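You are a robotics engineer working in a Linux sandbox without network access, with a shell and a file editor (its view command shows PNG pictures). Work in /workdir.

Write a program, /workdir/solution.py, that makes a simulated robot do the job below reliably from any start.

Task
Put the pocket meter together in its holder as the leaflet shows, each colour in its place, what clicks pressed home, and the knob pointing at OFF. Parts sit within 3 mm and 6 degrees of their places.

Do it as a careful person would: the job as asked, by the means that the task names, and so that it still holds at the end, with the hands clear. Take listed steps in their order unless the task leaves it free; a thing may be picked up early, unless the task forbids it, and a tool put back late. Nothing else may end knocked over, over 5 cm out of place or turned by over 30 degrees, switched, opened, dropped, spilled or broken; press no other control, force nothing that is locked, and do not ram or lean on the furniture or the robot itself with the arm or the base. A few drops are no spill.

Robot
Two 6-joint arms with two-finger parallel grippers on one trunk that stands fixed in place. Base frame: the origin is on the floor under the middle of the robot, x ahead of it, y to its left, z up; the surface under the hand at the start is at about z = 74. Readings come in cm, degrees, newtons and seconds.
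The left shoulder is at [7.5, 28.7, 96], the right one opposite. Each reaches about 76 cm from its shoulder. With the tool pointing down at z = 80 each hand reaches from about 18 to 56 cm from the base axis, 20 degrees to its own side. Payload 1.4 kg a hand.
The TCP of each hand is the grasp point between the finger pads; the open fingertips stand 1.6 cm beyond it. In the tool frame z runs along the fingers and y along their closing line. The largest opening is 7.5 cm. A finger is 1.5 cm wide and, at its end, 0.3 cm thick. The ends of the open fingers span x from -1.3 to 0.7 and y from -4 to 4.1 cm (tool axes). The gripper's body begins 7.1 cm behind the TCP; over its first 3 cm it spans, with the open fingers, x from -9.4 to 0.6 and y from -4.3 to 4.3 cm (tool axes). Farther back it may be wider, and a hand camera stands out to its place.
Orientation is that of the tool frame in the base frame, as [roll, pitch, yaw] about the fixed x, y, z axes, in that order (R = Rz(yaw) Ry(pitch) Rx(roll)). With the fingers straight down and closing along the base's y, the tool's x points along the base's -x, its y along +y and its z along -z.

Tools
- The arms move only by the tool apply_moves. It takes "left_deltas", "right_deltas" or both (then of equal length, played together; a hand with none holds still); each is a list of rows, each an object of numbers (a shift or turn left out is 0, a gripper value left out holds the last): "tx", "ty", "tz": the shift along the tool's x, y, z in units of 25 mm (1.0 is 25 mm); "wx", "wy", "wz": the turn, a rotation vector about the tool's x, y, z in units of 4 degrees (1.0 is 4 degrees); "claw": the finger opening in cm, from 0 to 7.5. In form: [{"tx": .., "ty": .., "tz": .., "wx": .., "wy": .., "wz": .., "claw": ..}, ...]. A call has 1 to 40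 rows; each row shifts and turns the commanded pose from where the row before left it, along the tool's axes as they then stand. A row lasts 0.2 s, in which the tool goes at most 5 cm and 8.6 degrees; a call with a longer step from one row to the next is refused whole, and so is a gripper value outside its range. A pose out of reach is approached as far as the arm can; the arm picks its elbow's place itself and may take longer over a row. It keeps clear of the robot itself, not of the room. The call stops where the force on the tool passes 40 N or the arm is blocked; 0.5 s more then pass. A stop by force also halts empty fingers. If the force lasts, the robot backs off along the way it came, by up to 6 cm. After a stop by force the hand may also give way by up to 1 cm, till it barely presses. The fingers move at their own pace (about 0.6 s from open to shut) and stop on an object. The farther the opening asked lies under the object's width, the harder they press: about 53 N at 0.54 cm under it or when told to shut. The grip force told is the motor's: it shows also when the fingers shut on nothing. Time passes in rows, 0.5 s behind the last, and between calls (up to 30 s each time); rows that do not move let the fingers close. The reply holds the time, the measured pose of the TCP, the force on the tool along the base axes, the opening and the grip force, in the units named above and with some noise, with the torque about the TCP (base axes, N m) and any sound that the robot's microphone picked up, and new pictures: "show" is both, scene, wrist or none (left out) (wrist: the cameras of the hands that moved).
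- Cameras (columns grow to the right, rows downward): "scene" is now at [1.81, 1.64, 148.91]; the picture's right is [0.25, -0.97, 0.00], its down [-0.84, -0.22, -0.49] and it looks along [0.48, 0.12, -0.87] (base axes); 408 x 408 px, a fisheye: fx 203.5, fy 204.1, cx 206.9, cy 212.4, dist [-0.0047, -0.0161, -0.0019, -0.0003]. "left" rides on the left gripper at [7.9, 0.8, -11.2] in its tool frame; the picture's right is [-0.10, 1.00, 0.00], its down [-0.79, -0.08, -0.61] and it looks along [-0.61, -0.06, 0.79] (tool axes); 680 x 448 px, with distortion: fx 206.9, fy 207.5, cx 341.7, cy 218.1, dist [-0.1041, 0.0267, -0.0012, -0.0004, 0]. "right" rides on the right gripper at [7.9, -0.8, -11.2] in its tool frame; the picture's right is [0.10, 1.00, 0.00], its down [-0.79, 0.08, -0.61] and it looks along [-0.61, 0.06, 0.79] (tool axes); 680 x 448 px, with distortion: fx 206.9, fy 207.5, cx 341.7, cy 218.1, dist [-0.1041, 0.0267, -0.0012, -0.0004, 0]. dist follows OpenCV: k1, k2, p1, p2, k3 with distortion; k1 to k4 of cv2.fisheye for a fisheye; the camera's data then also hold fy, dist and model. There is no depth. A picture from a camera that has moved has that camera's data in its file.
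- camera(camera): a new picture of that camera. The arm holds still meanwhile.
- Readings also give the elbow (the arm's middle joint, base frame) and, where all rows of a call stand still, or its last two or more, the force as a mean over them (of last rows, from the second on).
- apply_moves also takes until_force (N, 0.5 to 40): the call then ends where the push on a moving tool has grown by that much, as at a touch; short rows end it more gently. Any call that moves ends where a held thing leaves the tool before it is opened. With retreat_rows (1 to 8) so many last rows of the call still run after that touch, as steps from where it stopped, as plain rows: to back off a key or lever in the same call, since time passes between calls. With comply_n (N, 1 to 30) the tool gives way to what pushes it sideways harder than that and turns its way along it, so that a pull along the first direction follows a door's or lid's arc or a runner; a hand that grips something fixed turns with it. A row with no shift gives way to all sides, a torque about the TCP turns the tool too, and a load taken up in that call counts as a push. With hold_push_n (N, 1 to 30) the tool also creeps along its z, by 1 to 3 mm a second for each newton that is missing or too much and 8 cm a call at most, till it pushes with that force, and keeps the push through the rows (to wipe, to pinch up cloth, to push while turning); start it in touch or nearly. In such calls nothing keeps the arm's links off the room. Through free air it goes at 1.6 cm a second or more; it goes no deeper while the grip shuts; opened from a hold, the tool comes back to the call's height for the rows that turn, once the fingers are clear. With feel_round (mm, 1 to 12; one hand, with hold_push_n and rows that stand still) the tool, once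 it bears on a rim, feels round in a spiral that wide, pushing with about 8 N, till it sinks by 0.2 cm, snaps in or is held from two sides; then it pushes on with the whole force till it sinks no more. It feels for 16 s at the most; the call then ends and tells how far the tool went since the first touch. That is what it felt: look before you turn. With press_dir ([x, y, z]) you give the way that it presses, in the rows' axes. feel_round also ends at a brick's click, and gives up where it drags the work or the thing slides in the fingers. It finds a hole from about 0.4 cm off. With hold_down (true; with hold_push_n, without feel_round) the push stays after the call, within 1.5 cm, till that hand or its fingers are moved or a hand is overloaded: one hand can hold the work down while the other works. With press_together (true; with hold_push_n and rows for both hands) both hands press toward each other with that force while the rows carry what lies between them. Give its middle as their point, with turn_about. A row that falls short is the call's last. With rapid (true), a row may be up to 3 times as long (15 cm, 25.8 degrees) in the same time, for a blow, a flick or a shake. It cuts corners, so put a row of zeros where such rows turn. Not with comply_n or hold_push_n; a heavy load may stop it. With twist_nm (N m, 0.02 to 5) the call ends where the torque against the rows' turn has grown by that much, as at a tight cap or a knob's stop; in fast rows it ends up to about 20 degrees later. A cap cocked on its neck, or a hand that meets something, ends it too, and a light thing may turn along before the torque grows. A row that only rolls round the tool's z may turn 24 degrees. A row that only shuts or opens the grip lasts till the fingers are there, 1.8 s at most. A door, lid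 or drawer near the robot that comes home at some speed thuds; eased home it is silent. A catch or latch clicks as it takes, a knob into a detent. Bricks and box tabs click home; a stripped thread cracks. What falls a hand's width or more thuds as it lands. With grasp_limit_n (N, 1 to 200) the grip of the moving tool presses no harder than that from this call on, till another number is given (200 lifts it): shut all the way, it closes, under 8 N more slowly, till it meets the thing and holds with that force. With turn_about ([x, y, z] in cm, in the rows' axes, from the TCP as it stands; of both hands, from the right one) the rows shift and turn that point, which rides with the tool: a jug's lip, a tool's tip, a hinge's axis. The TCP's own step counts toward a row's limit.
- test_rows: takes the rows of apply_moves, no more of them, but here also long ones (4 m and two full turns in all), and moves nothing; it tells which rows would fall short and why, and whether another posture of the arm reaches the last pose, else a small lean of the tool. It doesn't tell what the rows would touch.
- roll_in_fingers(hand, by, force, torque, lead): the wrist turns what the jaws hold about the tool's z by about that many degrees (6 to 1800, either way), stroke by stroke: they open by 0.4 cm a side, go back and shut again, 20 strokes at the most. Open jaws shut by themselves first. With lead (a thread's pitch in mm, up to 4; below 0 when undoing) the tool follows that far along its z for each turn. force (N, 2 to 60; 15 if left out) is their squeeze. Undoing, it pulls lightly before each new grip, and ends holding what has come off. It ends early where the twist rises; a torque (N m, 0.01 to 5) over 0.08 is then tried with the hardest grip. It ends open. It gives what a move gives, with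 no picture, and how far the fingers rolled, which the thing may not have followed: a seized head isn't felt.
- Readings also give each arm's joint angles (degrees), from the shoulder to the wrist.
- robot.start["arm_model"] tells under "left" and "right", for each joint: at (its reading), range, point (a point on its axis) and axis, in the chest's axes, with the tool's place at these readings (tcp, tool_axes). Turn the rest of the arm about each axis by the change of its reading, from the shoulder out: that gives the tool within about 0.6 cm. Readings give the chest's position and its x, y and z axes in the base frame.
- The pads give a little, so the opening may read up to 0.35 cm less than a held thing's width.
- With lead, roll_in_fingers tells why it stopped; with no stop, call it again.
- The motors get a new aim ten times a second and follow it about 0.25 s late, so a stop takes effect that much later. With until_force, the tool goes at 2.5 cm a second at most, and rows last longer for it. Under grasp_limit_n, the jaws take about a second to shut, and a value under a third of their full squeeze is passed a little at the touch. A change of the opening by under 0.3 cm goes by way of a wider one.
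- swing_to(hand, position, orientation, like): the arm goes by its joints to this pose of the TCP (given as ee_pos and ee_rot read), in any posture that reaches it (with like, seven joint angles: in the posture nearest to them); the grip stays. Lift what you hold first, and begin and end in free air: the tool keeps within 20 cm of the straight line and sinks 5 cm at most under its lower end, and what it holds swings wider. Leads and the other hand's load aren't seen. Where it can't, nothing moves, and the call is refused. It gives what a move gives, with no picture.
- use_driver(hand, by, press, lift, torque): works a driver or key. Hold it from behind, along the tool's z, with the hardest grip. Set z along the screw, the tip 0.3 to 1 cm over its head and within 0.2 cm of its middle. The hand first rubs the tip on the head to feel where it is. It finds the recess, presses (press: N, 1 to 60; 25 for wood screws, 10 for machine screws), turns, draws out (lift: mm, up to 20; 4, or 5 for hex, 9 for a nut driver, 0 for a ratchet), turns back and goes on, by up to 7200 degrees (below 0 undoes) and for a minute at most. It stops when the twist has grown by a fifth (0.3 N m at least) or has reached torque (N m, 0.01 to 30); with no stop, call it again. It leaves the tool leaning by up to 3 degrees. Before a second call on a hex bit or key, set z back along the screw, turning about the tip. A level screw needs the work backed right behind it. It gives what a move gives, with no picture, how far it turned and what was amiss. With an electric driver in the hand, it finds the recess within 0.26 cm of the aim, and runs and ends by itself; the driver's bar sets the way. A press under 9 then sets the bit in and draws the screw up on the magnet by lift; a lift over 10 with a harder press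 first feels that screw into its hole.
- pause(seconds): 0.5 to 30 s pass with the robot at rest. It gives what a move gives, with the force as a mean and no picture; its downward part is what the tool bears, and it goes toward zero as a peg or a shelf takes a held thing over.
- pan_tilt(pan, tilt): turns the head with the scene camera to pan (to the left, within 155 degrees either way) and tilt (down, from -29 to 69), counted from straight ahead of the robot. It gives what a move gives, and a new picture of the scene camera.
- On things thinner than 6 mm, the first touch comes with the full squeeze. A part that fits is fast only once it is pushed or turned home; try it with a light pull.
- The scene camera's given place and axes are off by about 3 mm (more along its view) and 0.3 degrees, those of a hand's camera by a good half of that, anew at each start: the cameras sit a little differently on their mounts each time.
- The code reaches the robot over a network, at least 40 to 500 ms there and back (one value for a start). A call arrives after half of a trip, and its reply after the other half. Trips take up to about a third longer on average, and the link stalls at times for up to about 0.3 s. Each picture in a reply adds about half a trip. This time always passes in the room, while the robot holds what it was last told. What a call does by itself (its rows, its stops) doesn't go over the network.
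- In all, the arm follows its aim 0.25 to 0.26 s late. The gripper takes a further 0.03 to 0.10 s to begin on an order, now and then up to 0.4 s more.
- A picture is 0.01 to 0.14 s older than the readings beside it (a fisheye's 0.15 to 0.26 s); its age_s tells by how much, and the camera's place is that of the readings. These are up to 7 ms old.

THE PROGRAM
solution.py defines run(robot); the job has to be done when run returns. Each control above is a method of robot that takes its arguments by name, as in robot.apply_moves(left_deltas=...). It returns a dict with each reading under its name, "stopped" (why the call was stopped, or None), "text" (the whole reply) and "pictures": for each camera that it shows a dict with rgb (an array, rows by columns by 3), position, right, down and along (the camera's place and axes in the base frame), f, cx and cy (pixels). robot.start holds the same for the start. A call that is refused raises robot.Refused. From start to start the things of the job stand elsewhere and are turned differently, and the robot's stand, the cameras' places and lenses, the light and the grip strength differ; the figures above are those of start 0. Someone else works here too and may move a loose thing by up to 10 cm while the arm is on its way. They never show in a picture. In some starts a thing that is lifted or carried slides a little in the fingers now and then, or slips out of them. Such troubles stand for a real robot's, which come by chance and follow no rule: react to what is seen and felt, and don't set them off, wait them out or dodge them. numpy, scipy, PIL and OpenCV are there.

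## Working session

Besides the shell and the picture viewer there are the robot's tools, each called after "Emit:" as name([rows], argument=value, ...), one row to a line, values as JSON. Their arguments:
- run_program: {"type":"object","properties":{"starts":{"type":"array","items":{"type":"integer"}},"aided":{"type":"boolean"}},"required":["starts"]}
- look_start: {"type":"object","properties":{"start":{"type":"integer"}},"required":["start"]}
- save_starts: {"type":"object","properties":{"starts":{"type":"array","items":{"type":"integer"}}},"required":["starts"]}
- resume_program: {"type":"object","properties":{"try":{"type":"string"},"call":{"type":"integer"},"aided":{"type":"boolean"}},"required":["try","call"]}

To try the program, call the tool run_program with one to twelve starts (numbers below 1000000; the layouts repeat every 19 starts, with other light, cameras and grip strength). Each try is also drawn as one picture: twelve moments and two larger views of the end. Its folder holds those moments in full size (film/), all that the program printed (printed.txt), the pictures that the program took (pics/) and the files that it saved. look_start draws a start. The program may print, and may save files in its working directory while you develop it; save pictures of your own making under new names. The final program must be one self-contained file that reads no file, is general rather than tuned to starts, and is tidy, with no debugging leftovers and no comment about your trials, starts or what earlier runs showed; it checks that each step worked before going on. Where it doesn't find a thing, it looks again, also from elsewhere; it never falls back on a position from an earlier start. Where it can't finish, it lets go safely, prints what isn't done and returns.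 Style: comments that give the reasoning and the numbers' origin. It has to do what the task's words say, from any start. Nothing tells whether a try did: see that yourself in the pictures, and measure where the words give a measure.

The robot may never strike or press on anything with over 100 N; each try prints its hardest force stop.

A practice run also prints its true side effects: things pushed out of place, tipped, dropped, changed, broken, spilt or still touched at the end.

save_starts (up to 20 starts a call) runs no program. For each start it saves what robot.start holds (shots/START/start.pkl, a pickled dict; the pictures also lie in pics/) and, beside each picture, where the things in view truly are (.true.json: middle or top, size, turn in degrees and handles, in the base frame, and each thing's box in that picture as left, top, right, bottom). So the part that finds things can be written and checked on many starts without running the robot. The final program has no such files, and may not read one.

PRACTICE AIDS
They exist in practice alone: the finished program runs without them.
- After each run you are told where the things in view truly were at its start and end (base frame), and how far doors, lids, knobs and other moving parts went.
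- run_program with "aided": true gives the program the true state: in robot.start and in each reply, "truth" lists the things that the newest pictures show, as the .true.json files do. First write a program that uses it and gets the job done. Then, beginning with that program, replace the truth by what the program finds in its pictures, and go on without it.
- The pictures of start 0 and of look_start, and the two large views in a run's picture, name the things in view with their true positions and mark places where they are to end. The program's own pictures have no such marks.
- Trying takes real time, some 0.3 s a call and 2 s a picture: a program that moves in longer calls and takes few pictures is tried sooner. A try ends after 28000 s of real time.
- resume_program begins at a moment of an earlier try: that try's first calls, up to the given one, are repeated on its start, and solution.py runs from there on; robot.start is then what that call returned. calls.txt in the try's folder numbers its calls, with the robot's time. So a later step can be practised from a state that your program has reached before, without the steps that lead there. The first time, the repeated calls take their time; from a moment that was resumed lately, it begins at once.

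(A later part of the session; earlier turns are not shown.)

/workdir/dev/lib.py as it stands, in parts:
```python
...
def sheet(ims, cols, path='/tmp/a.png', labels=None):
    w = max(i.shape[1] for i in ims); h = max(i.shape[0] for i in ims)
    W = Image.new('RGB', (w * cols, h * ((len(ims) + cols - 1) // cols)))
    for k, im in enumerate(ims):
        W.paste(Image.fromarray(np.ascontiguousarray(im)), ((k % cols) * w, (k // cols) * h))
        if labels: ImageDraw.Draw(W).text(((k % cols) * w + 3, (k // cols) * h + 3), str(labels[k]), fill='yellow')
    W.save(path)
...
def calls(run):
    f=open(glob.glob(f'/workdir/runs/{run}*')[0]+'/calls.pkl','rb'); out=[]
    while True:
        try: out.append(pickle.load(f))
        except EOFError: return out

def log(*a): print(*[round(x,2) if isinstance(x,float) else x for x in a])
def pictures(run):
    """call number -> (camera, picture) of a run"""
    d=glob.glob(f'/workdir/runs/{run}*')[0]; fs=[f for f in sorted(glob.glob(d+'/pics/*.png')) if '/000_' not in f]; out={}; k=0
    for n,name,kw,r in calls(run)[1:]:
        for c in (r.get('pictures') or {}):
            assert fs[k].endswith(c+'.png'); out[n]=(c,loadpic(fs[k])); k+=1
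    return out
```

```bash
cd /workdir; grep -v "find \|furniture\|mount" runs/014_start19/log.txt | cut -c1-210 | sed 's/  */ /g' | head -150
```

```text
[5 10s cpu4] look left doubt 32.27 score 0.81 off [-0.03 0.44 -0.12 1.95 2.4 2.33] {}
[7 13s cpu5] look left doubt 3.98 score 0.76 off [ 0.2 0.23 -0.06 -0.15 0.22 0.49] {}
[9 21s cpu11] look left doubt 4.09 score 0.84 off [-0.01 -0.08 -0.07 0.11 -0.25 0.21] {}
[12 32s cpu14] look right doubt 33.24 score 0.8 off [ 0.15 0.13 -0.15 -0.72 0.13 0.76] {}
[14 35s cpu15] look right doubt 3.84 score 0.79 off [ 0.24 -0.17 0.01 0.09 0.03 -0.5 ] {}
[16 48s cpu26] look right doubt 3.92 score 0.89 off [-0.08 -0.06 0.02 0.06 -0.33 -0.13] {}
[18 53s cpu30] look right doubt 3.88 score 0.85 off [ 0.12 -0.06 0.12 0.01 0.06 -0.06] {}
[18 53s cpu33] SNAP battery call 18
[18 53s cpu33] PLAN battery True ('left', np.float64(1.5), 'yaw', 295, 270, 'lean', 16, 1.0, 0, array([45.7, 8.2, 74.8]))
[21 68s cpu34] look left doubt 5.47 score 0.86 off [-0.02 0.31 -0.26 0.44 -0. -0.1 ] {}
[23 72s cpu35] look left doubt 2.24 score 0.87 off [ 0.06 0.13 -0.06 0.49 -0.14 0.16] {}
[23 72s cpu35] reach [0.14 0.4 0.86] trim [ 0.06 -0.03 -0.32 0.09 -0.13 -0.08]
[24 76s cpu35] reach [-0.15 0.01 1.06] trim [-0.06 -0.1 -0.32 0.07 -0.28 -0.05]
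[25 79s cpu35] reach [0.14 0.1 1.1 ] trim [ 0. -0.2 -0.21 -0.04 -0.28 0.02]
[26 82s cpu35] reach [ 0.02 -0.06 1.26] trim [-0.01 -0.16 -0.25 0.04 -0.3 -0.02]
[27 84s cpu35] down [-0.09 0.14 -0.06]
[27 84s cpu35] down [-0.09 0.14 -0.06]
[28 86s cpu35] shut 2.57 2.62 26.0
[29 86s cpu36] look left doubt 1.0 score 0.87 off [ 0.01 -0. -0.02 -0.02 -0.04 0.06] {'white fuse': (0.55, 101)}
[29 86s cpu36] grip 0.67 178 slip [-0.17 0. -0.08 -0. -0.33 0. ] fit [-0.03 0.01 0.01 0.04 -0.02 -0.03] dz [-0.06 -0.07 -0.02 -0.08 0.05 0.14]
[32 91s cpu36] look left doubt 3.72 score 0.89 off [ 0.02 0.17 -0.07 0.22 0.07 0.04] {}
[32 91s cpu36] load 0.64 180 [-0. -0. 0. -0. 0. -0.] w 2.57
[32 91s cpu36] load 0.66 178 [ 0.01 -0. 0. -0.02 -0.38 0. ] w 2.57
[32 91s cpu37] load 0.68 172 [ 0. -0. 0.02 -0.05 -0.83 0.07] w 2.57
[34 95s cpu37] look left doubt 2.09 score 0.88 off [ 0.04 -0.03 0.06 0.02 -0.06 0.03] {}
[34 95s cpu37] load 0.57 176 [-0. -0. -0. -0. -0. -0.] w 2.57
[34 95s cpu37] load 0.59 173 [-0. -0. -0. -0.04 -0.4 -0.01] w 2.57
[34 95s cpu37] load 0.62 176 [-0.05 -0. -0.04 0.42 -2.45 -1.1 ] w 2.57
[34 95s cpu38] over 0.2 [-0.03 0.19 -0.15 -0.27 0.19 0.19] trim [ 0.13 -0.25 -0.39 0.08 -0.26 0.03]
[35 99s cpu38] over 0.12 [-0.09 -0.07 -0.1 0.03 0.07 -0.09] trim [ 0.08 -0.28 -0.44 0.12 -0.26 0.01]
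[36 102s cpu38] over 0.14 [-0.1 0.09 -0.1 0.03 0.08 0.01] trim [ 0.09 -0.25 -0.59 0.21 -0.25 0.02]
[37 104s cpu38] over 0.14 [-0.12 -0.06 -0.04 -0.06 0.17 0.09] trim [ 0.07 -0.24 -0.62 0.22 -0.22 -0.04]
[38 107s cpu38] over 0.12 [-0.05 -0.1 0.1 -0.07 -0.02 0.04] trim [ 0.03 -0.2 -0.63 0.21 -0.21 -0.08]
[39 110s cpu38] over 0.1 [ 0.03 -0.09 0.12 -0.08 -0.02 -0.06] trim [ 0.02 -0.2 -0.57 0.16 -0.2 -0.09]
[40 112s cpu38] in [ 0.12 -0.05 0.57 0. -0.5 -0.02] [0.4, 0.4, 5.0]
[41 114s cpu38] press 4 [ 0.1 -0.08 0.41 0.04 -0.43 -0.09] [0.2, 0.8, 7.2] 2.57 []
[42 116s cpu38] press 10 [-0.1 -0.05 0.21 0.16 -0.05 -0.1 ] [-1.5, 0.7, 12.7] 2.57 []
[43 117s cpu38] EXTRA {'heard': 'snap'}
[43 117s cpu38] press 16 [-0.27 0.01 -0.37 0.38 0.42 -0.15] [1.7, -0.5, 19.0] 2.57 []
[44 119s cpu38] press 22 [-0.6 0.13 -0.63 0.7 0.98 -0.23] [0.3, 0.2, 22.2] 2.57 []
[46 121s cpu38] look left doubt 1.61 score 0.81 off [ 0.13 -0.08 0.04 -0.25 -0.2 -0.05] {}
[46 121s cpu38] load 0.4 95 [-0. -0. -0. -0. 0. -0.] w 2.57
[46 121s cpu38] load 0.41 96 [-0. -0. -0. -0.03 0.08 -0.07] w 2.57
[46 121s cpu38] load 0.39 95 [-0.22 0. 0.07 -0.02 2.39 -0.17] w 2.57
[46 121s cpu39] rest [-0.03 -0.03 -0.03 0.26 -0.08 0.04] [-0.9, 1.3, -1.7]
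[50 126s cpu39] look left doubt 1.33 score 0.86 off [-0.02 -0. -0.02 0.02 0.03 -0.01] {}
[50 126s cpu39] SEAT battery 0.89 142 [-0.02 -0.01 0.06 0.14 -1.1 0.22]
[50 126s cpu39] SNAP board call 50
[50 126s cpu40] PLAN board True ('left', np.float64(0.1), 'yaw', 352, 345, 'lean', 8, 1.0, 0, array([48.7, 8.2, 76.6]))
[52 132s cpu41] look left doubt 3.5 score 0.89 off [-0. -0.15 0.12 -0.21 -0.11 0.18] {}
[54 136s cpu42] look left doubt 1.81 score 0.82 off [ 0.02 -0.02 -0.01 0.02 0.05 -0.05] {}
[54 136s cpu42] reach [-0.33 0.03 1.04] trim [ 0.02 -0.04 -1.1 0.27 -0.11 -0.1 ]
[55 140s cpu42] reach [-0.13 -0.01 1.14] trim [-0.01 0.03 -1.2 0.37 -0.12 -0.14]
[56 141s cpu42] down [-0.02 -0.06 0.22]
[57 142s cpu42] down [ 0.06 -0.1 0.19]
[58 144s cpu42] shut 0.77 0.68 25.8
[59 144s cpu42] look left doubt 1.0 score 0.82 off [-0. -0.01 -0. -0.03 -0.03 -0.04] {}
[59 144s cpu42] grip 0.8 592 slip [-0. 0. 0.07 0. 0.22 -0. ] fit [-0. -0.01 0. 0.06 0.02 -0.04] dz [-0.01 -0.04 -0.01 0.11 -0.03 -0.01]
[62 148s cpu43] look left doubt 2.73 score 0.81 off [-0.06 0.04 -0.08 0.12 -0.02 -0.05] {}
[62 148s cpu43] load 0.8 590 [0. 0. 0. 0. 0. 0.] w 0.76
[62 148s cpu43] load 0.79 584 [ 0.01 0. -0.02 -0. 0.11 0.04] w 0.76
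[62 148s cpu44] load 0.81 586 [ 0.01 0. -0.02 -0.1 0.07 0.03] w 0.76
[64 153s cpu44] look left doubt 1.57 score 0.78 off [ 0.01 0.05 0. 0.09 -0.09 0.06] {}
[64 153s cpu45] load 0.75 587 [-0. -0. -0. -0. 0. -0.] w 0.76
[64 153s cpu45] load 0.77 584 [ 0.01 0. -0.02 0.07 0.03 -0.1 ] w 0.76
[64 153s cpu45] load 0.77 597 [ 0.02 0. -0.04 0.12 0.25 -0.05] w 0.76
[64 153s cpu45] over 0.17 [ 0.15 -0.03 0.02 -0.04 -0.01 0.24] trim [-0. -0.25 -0.66 0.1 -0.08 -0.19]
[65 158s cpu45] over 0.17 [-0.06 0.15 -0.27 0.2 0.14 0.07] trim [ 0.03 -0.32 -0.81 0.23 -0.13 -0.18]
[66 161s cpu45] over 0.25 [-0.17 0.16 -0.19 0.01 0.19 0.14] trim [ 0.07 -0.24 -1.13 0.41 -0.11 -0.19]
[67 164s cpu45] over 0.14 [ 0.09 -0.09 -0.07 0.02 -0.12 -0.15] trim [ 0.05 -0.32 -1.03 0.41 -0.13 -0.17]
[68 166s cpu45] over 0.2 [ 0.18 -0.07 0.48 -0.22 -0.57 0.03] trim [ 0.05 -0.16 -1.03 0.41 -0.14 -0.17]
[69 169s cpu45] over 0.27 [ 0.17 -0.19 0.36 -0.06 -0.42 0.05] trim [ 0.01 -0.13 -0.87 0.32 -0.18 -0.22]
[70 172s cpu45] over 0.17 [ 0.08 -0.14 0.3 -0.22 -0.26 0.02] trim [-0.01 -0.06 -0.82 0.28 -0.17 -0.25]
[71 175s cpu45] over 0.04 [-0.02 0.02 0.05 -0.05 0.01 -0.06] trim [-0. -0.03 -0.86 0.28 -0.15 -0.23]
[72 176s cpu45] in [ 0.11 -0. 0.23 -0.01 -0.21 -0.05] [2.1, -0.7, 4.8]
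[73 178s cpu45] press 4 [ 0.09 0. 0.13 0.1 -0.17 -0.01] [-1.3, 0.8, 7.3] 0.77 []
[74 180s cpu45] press 10 [ 0.03 -0.06 -0. 0.14 -0. -0.07] [-0.7, 0.5, 13.0] 0.77 []
[75 181s cpu45] press 16 [-0.02 -0.02 -0.16 0.25 0.07 -0.11] [1.4, -0.7, 19.0] 0.77 []
[76 183s cpu45] press 22 [-0.23 0.09 -0.45 0.58 0.49 -0.04] [0.9, -0.5, 23.2] 0.77 []
[78 185s cpu46] look left doubt 1.06 score 0.79 off [ 0.04 -0.02 0.06 0.06 -0.08 -0.08] {}
[78 185s cpu46] load 0.67 587 [ 0. 0. 0. -0. -0. -0.] w 0.77
[78 185s cpu46] load 0.75 592 [-0.01 0. -0.01 0.02 -1.44 -0.45] w 0.77
[78 185s cpu47] load 0.74 581 [-0.01 0. -0. 0.13 -1.58 -0.47] w 0.77
[78 185s cpu47] rest [ 0.13 -0.02 0.28 -0.25 -1.7 0.32] [-3.1, 2.0, -1.2]
[82 190s cpu48] look left doubt 1.37 score 0.62 off [-0.04 -0.02 -0.08 -0.04 0.06 -0. ] {'board': (0.42, 590)}
[82 190s cpu48] SEAT board 0.42 590 [-0.09 -0.03 0.36 0.02 -2.63 -0.07]
[82 190s cpu48] SNAP white_fuse call 82
[82 190s cpu48] PLAN white fuse True ('left', np.float64(2.2), 'yaw', 6, 0, 'lean', 8, 1.0, -0.12, array([45.2, 9.5, 77.4]))
[84 194s cpu49] look left doubt 3.39 score 0.72 off [ 0.02 0.15 -0.23 0.48 -0.16 -0.04] {'board': (0.43, 408)}
[86 198s cpu50] look left doubt 1.85 score 0.73 off [ 0.04 0.07 -0.01 0.07 0.02 -0.09] {'board': (0.36, 216)}
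[86 198s cpu50] reach [0.01 0.28 0.85] trim [ 0.11 -0.08 -1.2 0.51 -0.06 -0.12]
[87 202s cpu50] reach [ 0.07 -0.05 1.27] trim [ 0.08 -0.12 -1.05 0.45 -0.16 -0.15]
[88 204s cpu50] down [ 0.09 -0.16 0.12]
[89 205s cpu50] down [ 0.06 -0.15 0.09]
[90 207s cpu50] shut 0.5 0.6 27.2
[91 207s cpu51] look left doubt 1.0 score 0.74 off [ 0.01 0.05 0. 0.04 -0.03 -0.06] {'board': (0.34, 184)}
[91 207s cpu51] grip 0.64 71 slip [0.08 0. 0.06 0. 0.15 0. ] fit [-0.05 0. -0. 0.01 0.05 0. ] dz [ 0.07 -0.02 0.02 0.37 0.04 0. ]
[94 212s cpu52] look left doubt 3.21 score 0.72 off [-0. 0. -0. 0. -0.25 0.06] {'board': (0.41, 346)}
[94 212s cpu52] load 0.58 74 [-0. -0. -0. 0. 0. 0.] w 0.5
[94 212s cpu52] load 0.57 74 [-0.01 -0.01 -0. -0. 0.01 0.08] w 0.5
[94 212s cpu52] load 0.57 69 [-0.03 -0. -0.15 -0.02 -5.18 0.35] w 0.5
[96 216s cpu53] look left doubt 1.54 score 0.74 off [ 0.03 -0.05 0.05 -0. 0.07 -0.1 ] {'board': (0.41, 287)}
[96 216s cpu53] load 0.64 73 [-0. -0. -0. 0. 0. 0.] w 0.5
[96 216s cpu53] load 0.64 73 [-0. -0. -0. 0. -0.03 0.08] w 0.5
[96 216s cpu53] load 0.7 70 [-0.02 0. -0.16 -0.01 -5.1 0.35] w 0.5
[96 216s cpu53] over 0.25 [ 0.15 -0.2 0.23 -0.15 -0.18 -0.12] trim [ 0.04 -0.07 -0.87 0.38 -0.13 -0.22]
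[97 220s cpu53] over 0.11 [-0.05 0.09 -0.11 0.05 0.22 0.02] trim [ 0.08 -0.13 -0.89 0.37 -0.1 -0.19]
[98 223s cpu53] over 0.09 [-0.09 -0.01 0.01 0.05 0.12 -0.18] trim [ 0.06 -0.12 -0.91 0.33 -0.09 -0.15]
[99 226s cpu53] over 0.04 [-0.03 0.02 -0.03 0.05 0.01 0.02] trim [ 0.06 -0.11 -0.94 0.35 -0.1 -0.15]
[100 228s cpu53] in [ 0.07 -0.06 0.24 -0.05 -0.29 -0.01] [1.4, -0.4, 4.1]
[101 229s cpu53] press 4 [ 0.02 -0.05 0.13 0.02 -0.11 -0.04] [0.5, 0.5, 5.9] 0.5 []
[102 231s cpu53] press 10 [-0.06 -0.05 -0.03 0.12 0.08 0.04] [-0.4, 0.8, 11.6] 0.5 []
[103 232s cpu53] press 16 [-0.12 -0.02 -0.18 0.2 0.18 0.03] [0.9, 1.2, 17.8] 0.5 []
[104 234s cpu53] press 22 [-0.23 0.03 -0.55 0.5 0.48 -0.09] [0.7, 0.2, 22.3] 0.51 []
[106 236s cpu54] look left doubt 1.01 score 0.72 off [ 0.01 -0.01 -0.04 0.03 -0.04 -0.03] {'board': (0.37, 263)}
[106 236s cpu54] load 0.23 69 [ 0. 0. 0. 0. -0. 0.] w 0.51
[106 236s cpu54] load 0.34 67 [-0.07 0.01 -0.02 0.01 0.75 0.06] w 0.51
[106 236s cpu54] load 0.51 70 [-0.14 -0. -0.07 -0.03 -0.11 -0.66] w 0.51
[106 236s cpu54] rest [ 0.15 -0.02 0.02 0.08 0.64 -0.1 ] [1.7, -0.3, -0.5]
[110 241s cpu55] look left doubt 1.35 score 0.73 off [-0.03 -0.01 -0. -0.04 -0. 0.09] {'board': (0.49, 366)}
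[110 241s cpu55] SEAT white fuse 0.63 99 [ 0.03 -0.02 0.11 0.08 4.48 -0.76]
[110 241s cpu55] SNAP orange_fuse call 110
[110 241s cpu56] PLAN orange fuse True ('left', np.float64(2.1), 'yaw', 4, 0, 'lean', 8, 1.0, -0.12, array([45.2, 6.8, 77.4]))
[112 245s cpu57] look left doubt 3.13 score 0.8 off [ 0.04 0.11 -0.15 0.19 -0.11 -0.05] {}
[114 249s cpu58] look left doubt 1.65 score 0.78 off [ 0.06 0.07 0.01 0.19 0.01 -0.04] {}
[114 249s cpu58] reach [ 0.15 -0.08 1.61] trim [ 0.03 0.2 -0.94 0.35 -0.12 -0.21]
[115 253s cpu58] reach [-0.03 0.13 1.3 ] trim [ 0.07 0.33 -1.09 0.33 -0.09 -0.12]
[116 255s cpu58] down [ 0.08 -0.05 -0.01]
[116 255s cpu58] down [ 0.08 -0.05 -0.01]
[117 256s cpu58] shut 0.54 0.6 25.1
[118 256s cpu58] look left doubt 1.04 score 0.77 off [ 0.01 -0. 0. 0.04 0.01 0.06] {'board': (0.51, 130)}
[118 256s cpu58] grip 0.62 75 slip [ 0.05 0. -0.04 0. 0.01 -0. ] fit [-0.01 0. -0. 0.03 0.01 0.07] dz [ 0.03 -0.03 0.01 0.04 0.02 -0.02]
[121 261s cpu59] look left doubt 2.84 score 0.81 off [-0.07 -0.05 -0. -0.11 -0.07 -0.01] {}
[121 261s cpu59] load 0.58 77 [-0. 0. -0. 0. 0. 0.] w 0.54
[121 261s cpu59] load 0.58 77 [-0.01 0.01 -0. 0.01 0.04 0. ] w 0.54
[121 261s cpu59] load 0.56 77 [-0.12 0.02 0.11 0.08 -2.5 -0.98] w 0.54
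[123 265s cpu60] look left doubt 1.49 score 0.79 off [ 0.06 -0.01 0.09 0.01 -0.01 -0.03] {}
[123 265s cpu60] load 0.61 79 [ 0. -0. 0. -0. -0. 0.] w 0.54
[123 265s cpu60] load 0.64 77 [ 0.01 -0.01 0. -0.01 -0.06 0.12] w 0.54
[123 265s cpu60] load 0.64 74 [ 0.02 -0.01 -0.03 -0.04 -0.18 0.57] w 0.54
[123 265s cpu60] over 0.12 [ 0.1 0.07 -0.09 0.01 -0. 0.01] trim [ 0.16 0.2 -1.12 0.45 -0.06 -0.14]
[124 268s cpu60] over 0.04 [-0.03 -0.03 -0.2 0.12 0.19 -0.07] trim [ 0.14 0.04 -1.04 0.43 -0.06 -0.13]
[125 270s cpu60] in [-0.11 0.01 0.36 0.22 0.38 -0.05] [1.0, 0.4, 3.0]
[126 272s cpu60] press 4 [-0.15 0.01 0.23 0.29 0.45 -0.08] [1.1, 0.6, 5.7] 0.54 []
[127 273s cpu60] press 10 [-0.23 0.03 0.02 0.38 0.55 -0.09] [2.2, -0.6, 11.6] 0.54 []
[128 275s cpu60] press 16 [-0.33 0.03 -0.32 0.37 0.65 -0.12] [1.8, -1.2, 15.4] 0.54 []
[129 276s cpu60] press 22 [-0.46 0.06 -0.51 0.57 0.94 -0.16] [0.2, -0.1, 22.3] 0.54 []
[131 279s cpu61] look left doubt 0.96 score 0.79 off [ 0. -0.03 -0.07 -0.03 -0. 0.03] {}
[131 279s cpu61] load 0.38 68 [0. 0. 0. 0. 0. 0.] w 0.54
[131 279s cpu61] load 0.37 69 [ 0.01 0. 0. 0. 0.14 -0.03] w 0.54
```

View /workdir/runs/014_start19/film.png

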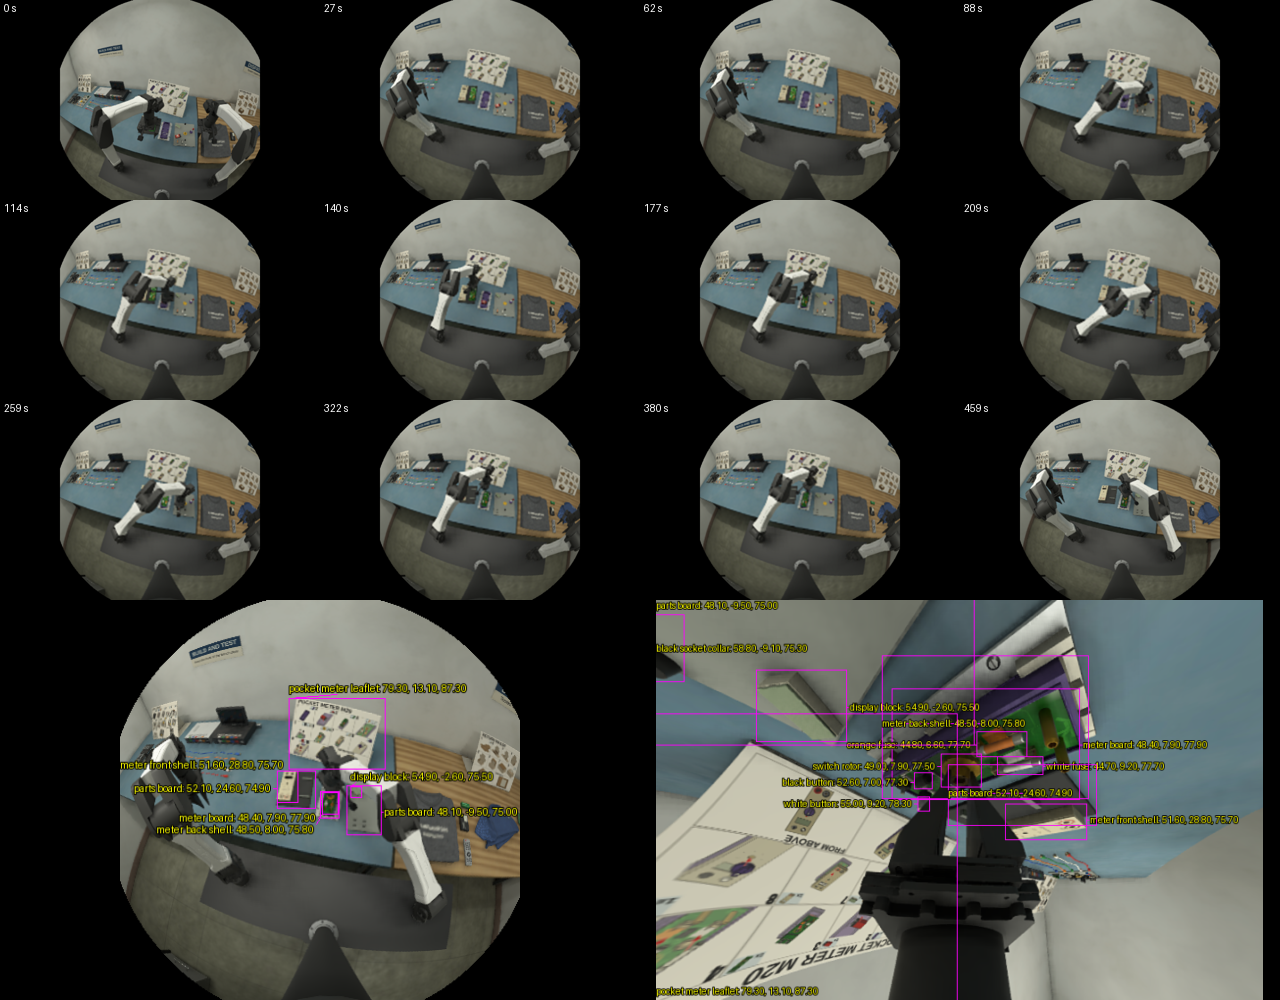

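```bash
cd /workdir && cat > dev/lg.sh <<'E'
#!/bin/bash
# lg.sh run pattern [from call]
grep -E "$2" /workdir/runs/$1*/log.txt | sed -E 's/ cpu[0-9]+//; s/np.float64//g; s/  */ /g; s/\[ /[/g; s/ \]/]/g; s/\b0\.([0-9])/.\1/g' | awk -v f="${3:-0}" '{n=substr($1,2)+0; if(n>=f) print}' | cut -c1-${W:-170}
E
chmod +x dev/lg.sh; dev/lg.sh 014 "PLAN|shut|over|  in |press|rest|SEAT|EXTRA|STOP|review" 130 | sed 's/trim.*//'
cat > dev/pics.py <<'E'
exec(open('/workdir/dev/lib.py').read())
run=sys.argv[1]; p=pictures(run); ns=[int(a) for a in sys.argv[2:]]; ims=[]
for n in ns:
    im=p[n][1]['rgb'][::-1,::-1][150:400,215:465]; ims.append(cv2.resize(im,None,fx=2,fy=2,interpolation=cv2.INTER_CUBIC))
sheet(ims,min(3,len(ims)),labels=ns)
E
python dev/pics.py 014 50 78 82 106 110 135
```

```text
[131 279s] rest [-.23 .01 0. .3 .53 -.09] [-.3, .3, -1.2]
[135 283s] SEAT orange fuse .77 94 [-.01 -.01 -.2 -.01 6.33 .65]
[135 283s] PLAN white button True ('left', (.1), 'yaw', 315, 345, 'lean', 16, 1.0, 0, array([55.4, 9.5, 78.2]))
[142 299s] shut 1.0 1.08 28.5
[148 309s] over .19 [-.19 .04 -.05 -.17 .04 -.07] 
[149 313s] over .19 [-.18 -.06 .02 .13 .35 -.01] 
[150 316s] over .28 [-.27 .09 -.29 .22 .33 .02] 
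[151 319s] over .12 [-.11 .05 -.21 .18 .24 -.18] 
[152 322s] over .38 [-.26 .28 -.35 .17 .57 -.11] 
[153 325s] over .06 [-.05 .02 .02 .25 .11 -.05] 
[154 327s] in [-.04 -.01 -.08 .13 .05 -.08] [-2.8, 1.1, 1.9]
[155 328s] EXTRA {'heard': 'snap'}
[155 328s] press 4 [-.22 .04 -.69 .45 .43 -.01] [.2, .2, 5.1] 1.0 []
[156 330s] press 10 [-.35 .06 -.88 .44 .75 -.12] [-1.2, 1.1, 10.7] 1.0 []
[157 332s] press 16 [-.43 .1 -1.09 .72 .97 -.04] [.6, .0, 16.7] 1.0 []
[158 333s] press 22 [-.55 .06 -1.27 .74 1.38 -.16] [-1.7, .9, 22.9] 1.0 []
[160 336s] rest [-.15 .03 -.54 .71 .28 .16] [-1.2, .4, -2.0]
[164 340s] SEAT white button .83 72 [-.08 -.03 -.5 -1.31 -1.29 -.13]
[164 340s] PLAN black button True ('left', (.1), 'yaw', 315, 331, 'lean', 16, 1.0, 0, array([55.5, 7. , 78.1]))
[172 357s] shut 1.01 1.08 29.3
[178 366s] over .17 [-.14 .09 -.08 .01 .24 -.16] 
[179 370s] over .24 [-.22 .1 -.23 .18 .48 .04] 
[180 374s] over .17 [-.17 -.02 .09 .04 .1 -.22] 
[181 376s] over .36 [-.31 .19 -.35 .42 .33 .03] 
[182 380s] over .31 [-.31 .04 -.16 -0. .35 .11] 
[183 382s] over .43 [-.41 .14 -.34 .41 .69 -.23] 
[184 386s] over .45 [-.44 .1 -.34 .47 .77 -.13] 
[185 389s] over .53 [-.5 .16 -.55 .5 .99 -.16] 
[186 392s] over .47 [-.43 .19 -.71 .29 1. .08] 
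[187 393s] in [-.48 .2 .04 .34 1.09 .08] [-3.9, 1.8, .6]
[188 395s] press 4 [-.81 .35 -.69 .98 2.06 .17] [-2.1, 2.4, 5.5] 1.01 []
[189 396s] press 10 [-.88 .35 -.9 1.02 2.28 .04] [.6, -.1, 9.9] 1.01 []
[190 398s] press 16 [-1.45 .55 -1.52 1.54 3.25 .01] [-1.7, 1.8, 14.5] 1.01 []
[191 399s] press 22 [-1.64 .57 -1.75 1.82 3.66 .01] [.8, .5, 20.1] 1.01 []
[193 402s] rest [-.67 .24 -.32 1.08 1.18 .28] [2.6, -1.2, -1.2]
[197 406s] SEAT black button .15 55 [-.01 -.01 -.01 .18 -.16 0.]
[197 406s] PLAN rotor True ('right', (1.0), 'yaw', 30, 46, 'lean', 24, 1.0, 0, array([49.3, 8.3, 77.1]))
[202 423s] review rotor .48 .49 [.01 0. -0. -0. -.01 0.]
[207 436s] shut 1.47 1.55 21.0
[213 446s] over .31 [-.23 -.21 -.18 -.1 .01 .16] 
[214 450s] over .02 [.02 .01 .12 .03 0. .2] 
[215 452s] in [-.14 -.04 -.23 -.12 .27 .04] [-2.6, -3.8, 1.6]
[216 453s] press 4 [-.13 .01 -.31 -.17 .27 .03] [1.9, .6, 7.3] 1.47 []
[217 455s] press 10 [-.22 -.04 -.49 -.41 .46 .01] [.4, .5, 11.2] 1.47 []
[218 457s] press 16 [-.39 -.15 -.74 -.67 .91 .08] [-.9, -1.0, 16.9] 1.47 []
[219 459s] STOPPED stopped in row 5 (right hand): the arm was blocked; the commanded pose is now the measured one
[219 459s] EXTRA {'stops so far': 1, 'stopped in row 5 (right hand)': 'the arm was blocked; the commanded pose is now the measured one'}
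```

View /tmp/a.png

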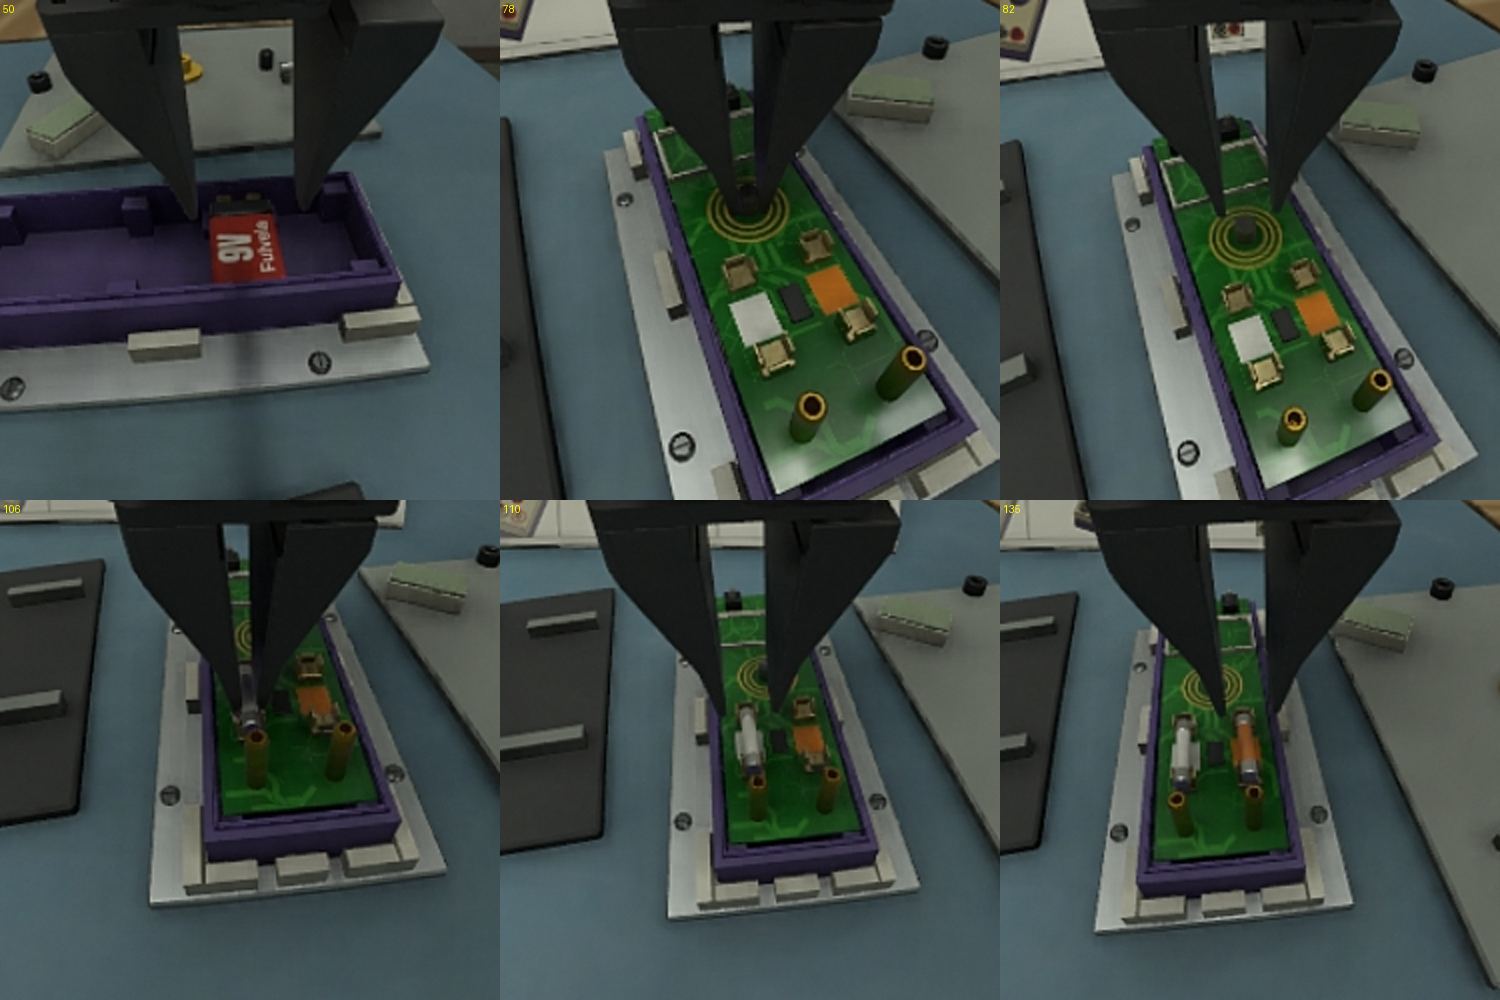

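```bash
cd /workdir && cat > /tmp/v.py <<'E'
exec(open('/workdir/dev/lib.py').read())
best=None
for run in ('012_start96','012_start97','012_start98','012_start99','012_start101','012_start103','011_start95'):
    p=pictures(run); n=max(p); im=p[n][1]['rgb'][::-1,::-1]
    best=(best or [])+[im[0:330,120:560]]
sheet(best[:6],3)
E
python /tmp/v.py; ls /workdir/*.png /workdir/dev/*.png /tmp/*.png 2>/dev/null
```

```text
/tmp/a.png
/tmp/b.png
/tmp/scenes.png
```

View /tmp/a.png

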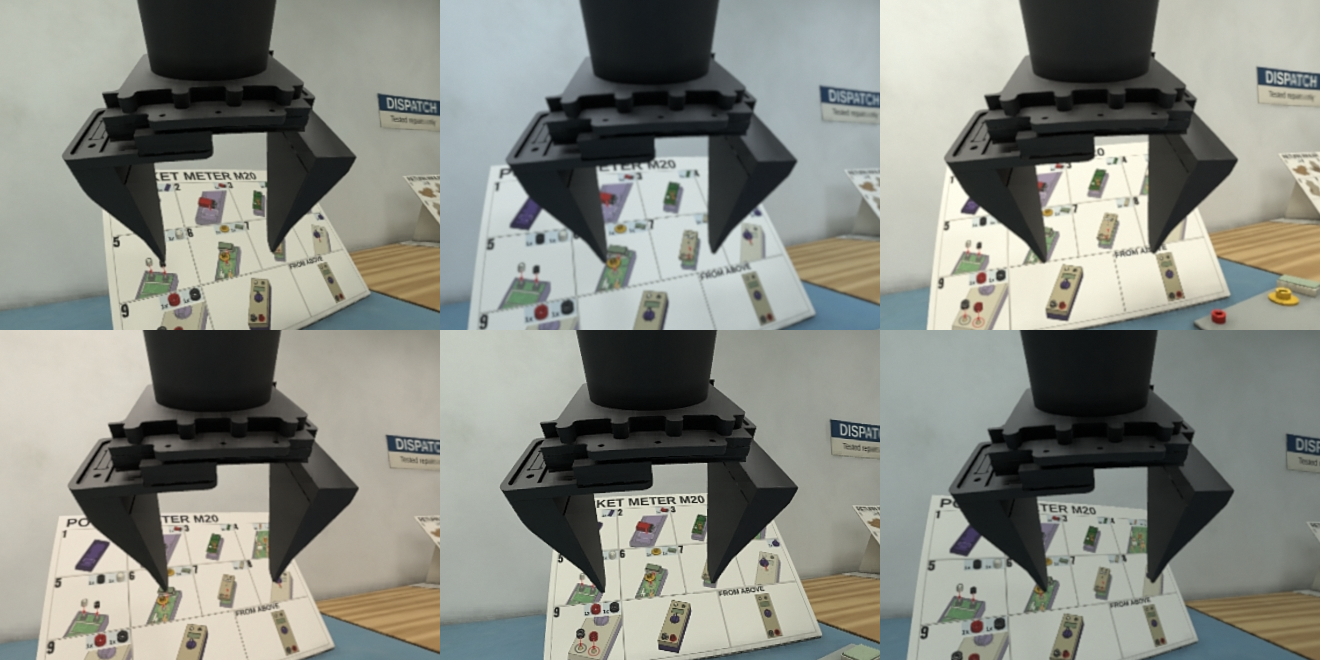

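```bash
cd /workdir && grep -n "feel_round\|hold_push" dev/e*.py | cut -c1-220; grep -l "feel" runs/*/calls.txt; grep -h "feel" runs/*/calls.txt | cut -c1-300 | head -5; grep -ih "felt\|feel\|spiral" runs/*/printed.txt runs/*/log.txt 2>/dev/null | cut -c1-400 | head; python - <<'E'
exec(open('/workdir/dev/lib.py').read())
c=calls('014')
print(c[43][3]['text'][-700:])
E
```

```text
dev/e6.py:46:        raw([dict(tx=0)] * 15, 'hold10', hold_push_n=10); raw([dict(tx=0)] * 3, 'still'); raw([down(-1.5)] * 2 + [dict(tx=0)] * 2, 'up3')
dev/e6.py:47:        raw([dict(tx=0)] * 15, 'hold20', hold_push_n=20); print(A.r['text']); raw([dict(tx=0)] * 3, 'still')
dev/e6.py:48:        raw([dict(tx=0)] * 5, 'feel', hold_push_n=10, feel_round=3, press_dir=pd); print(A.r['text']); raw([dict(tx=0)] * 3, 'still')
feel 50.5 cmd [28. 16. 78.] p [28.57 16.2  76.14] e [ 0.57  0.2  -1.86] [ 0.9  2.2 -0.2] lag [ 1.14 -5.91  2.4   1.27  0.5   1.25] F [-0.7, -0.9, 8.5] 
0.5, 19.0]
left_wrist_torque: [-0.09, 0.09, 0.0]
left_gripper_width: 2.57
left_grip_force: 25.7
left_joint angles: [29.7, 47.3, 0.0, 86.3, 36.7, 75.4, -61.8]
left_elbow: [24.53, 19.12, 114.16]
right_ee_pos: [23.68, -48.61, 97.9]
right_ee_rot: [179.6, -0.1, 134.5]
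right_contact_force: [-0.3, 1.3, 0.2]
right_wrist_torque: [-0.05, -0.01, -0.01]
right_gripper_width: 7.51
right_grip_force: 0.0
right_joint angles: [-46.5, 6.2, 0.0, 98.3, 75.6, 89.6, -1.0]
right_elbow: [9.32, -33.62, 122.18]
left joints allow a turn about the tool's z of: [50.0, -190.0]
chest position: [-0.0, 0.01, 96.01]
chest axes: [[1.0, 0.0, 0.0003], [0.0, 1.0, 0.0], [-0.0003, 0.0, 1.0]]
head pan, tilt: [12.0, 59.9]
heard: snap
```

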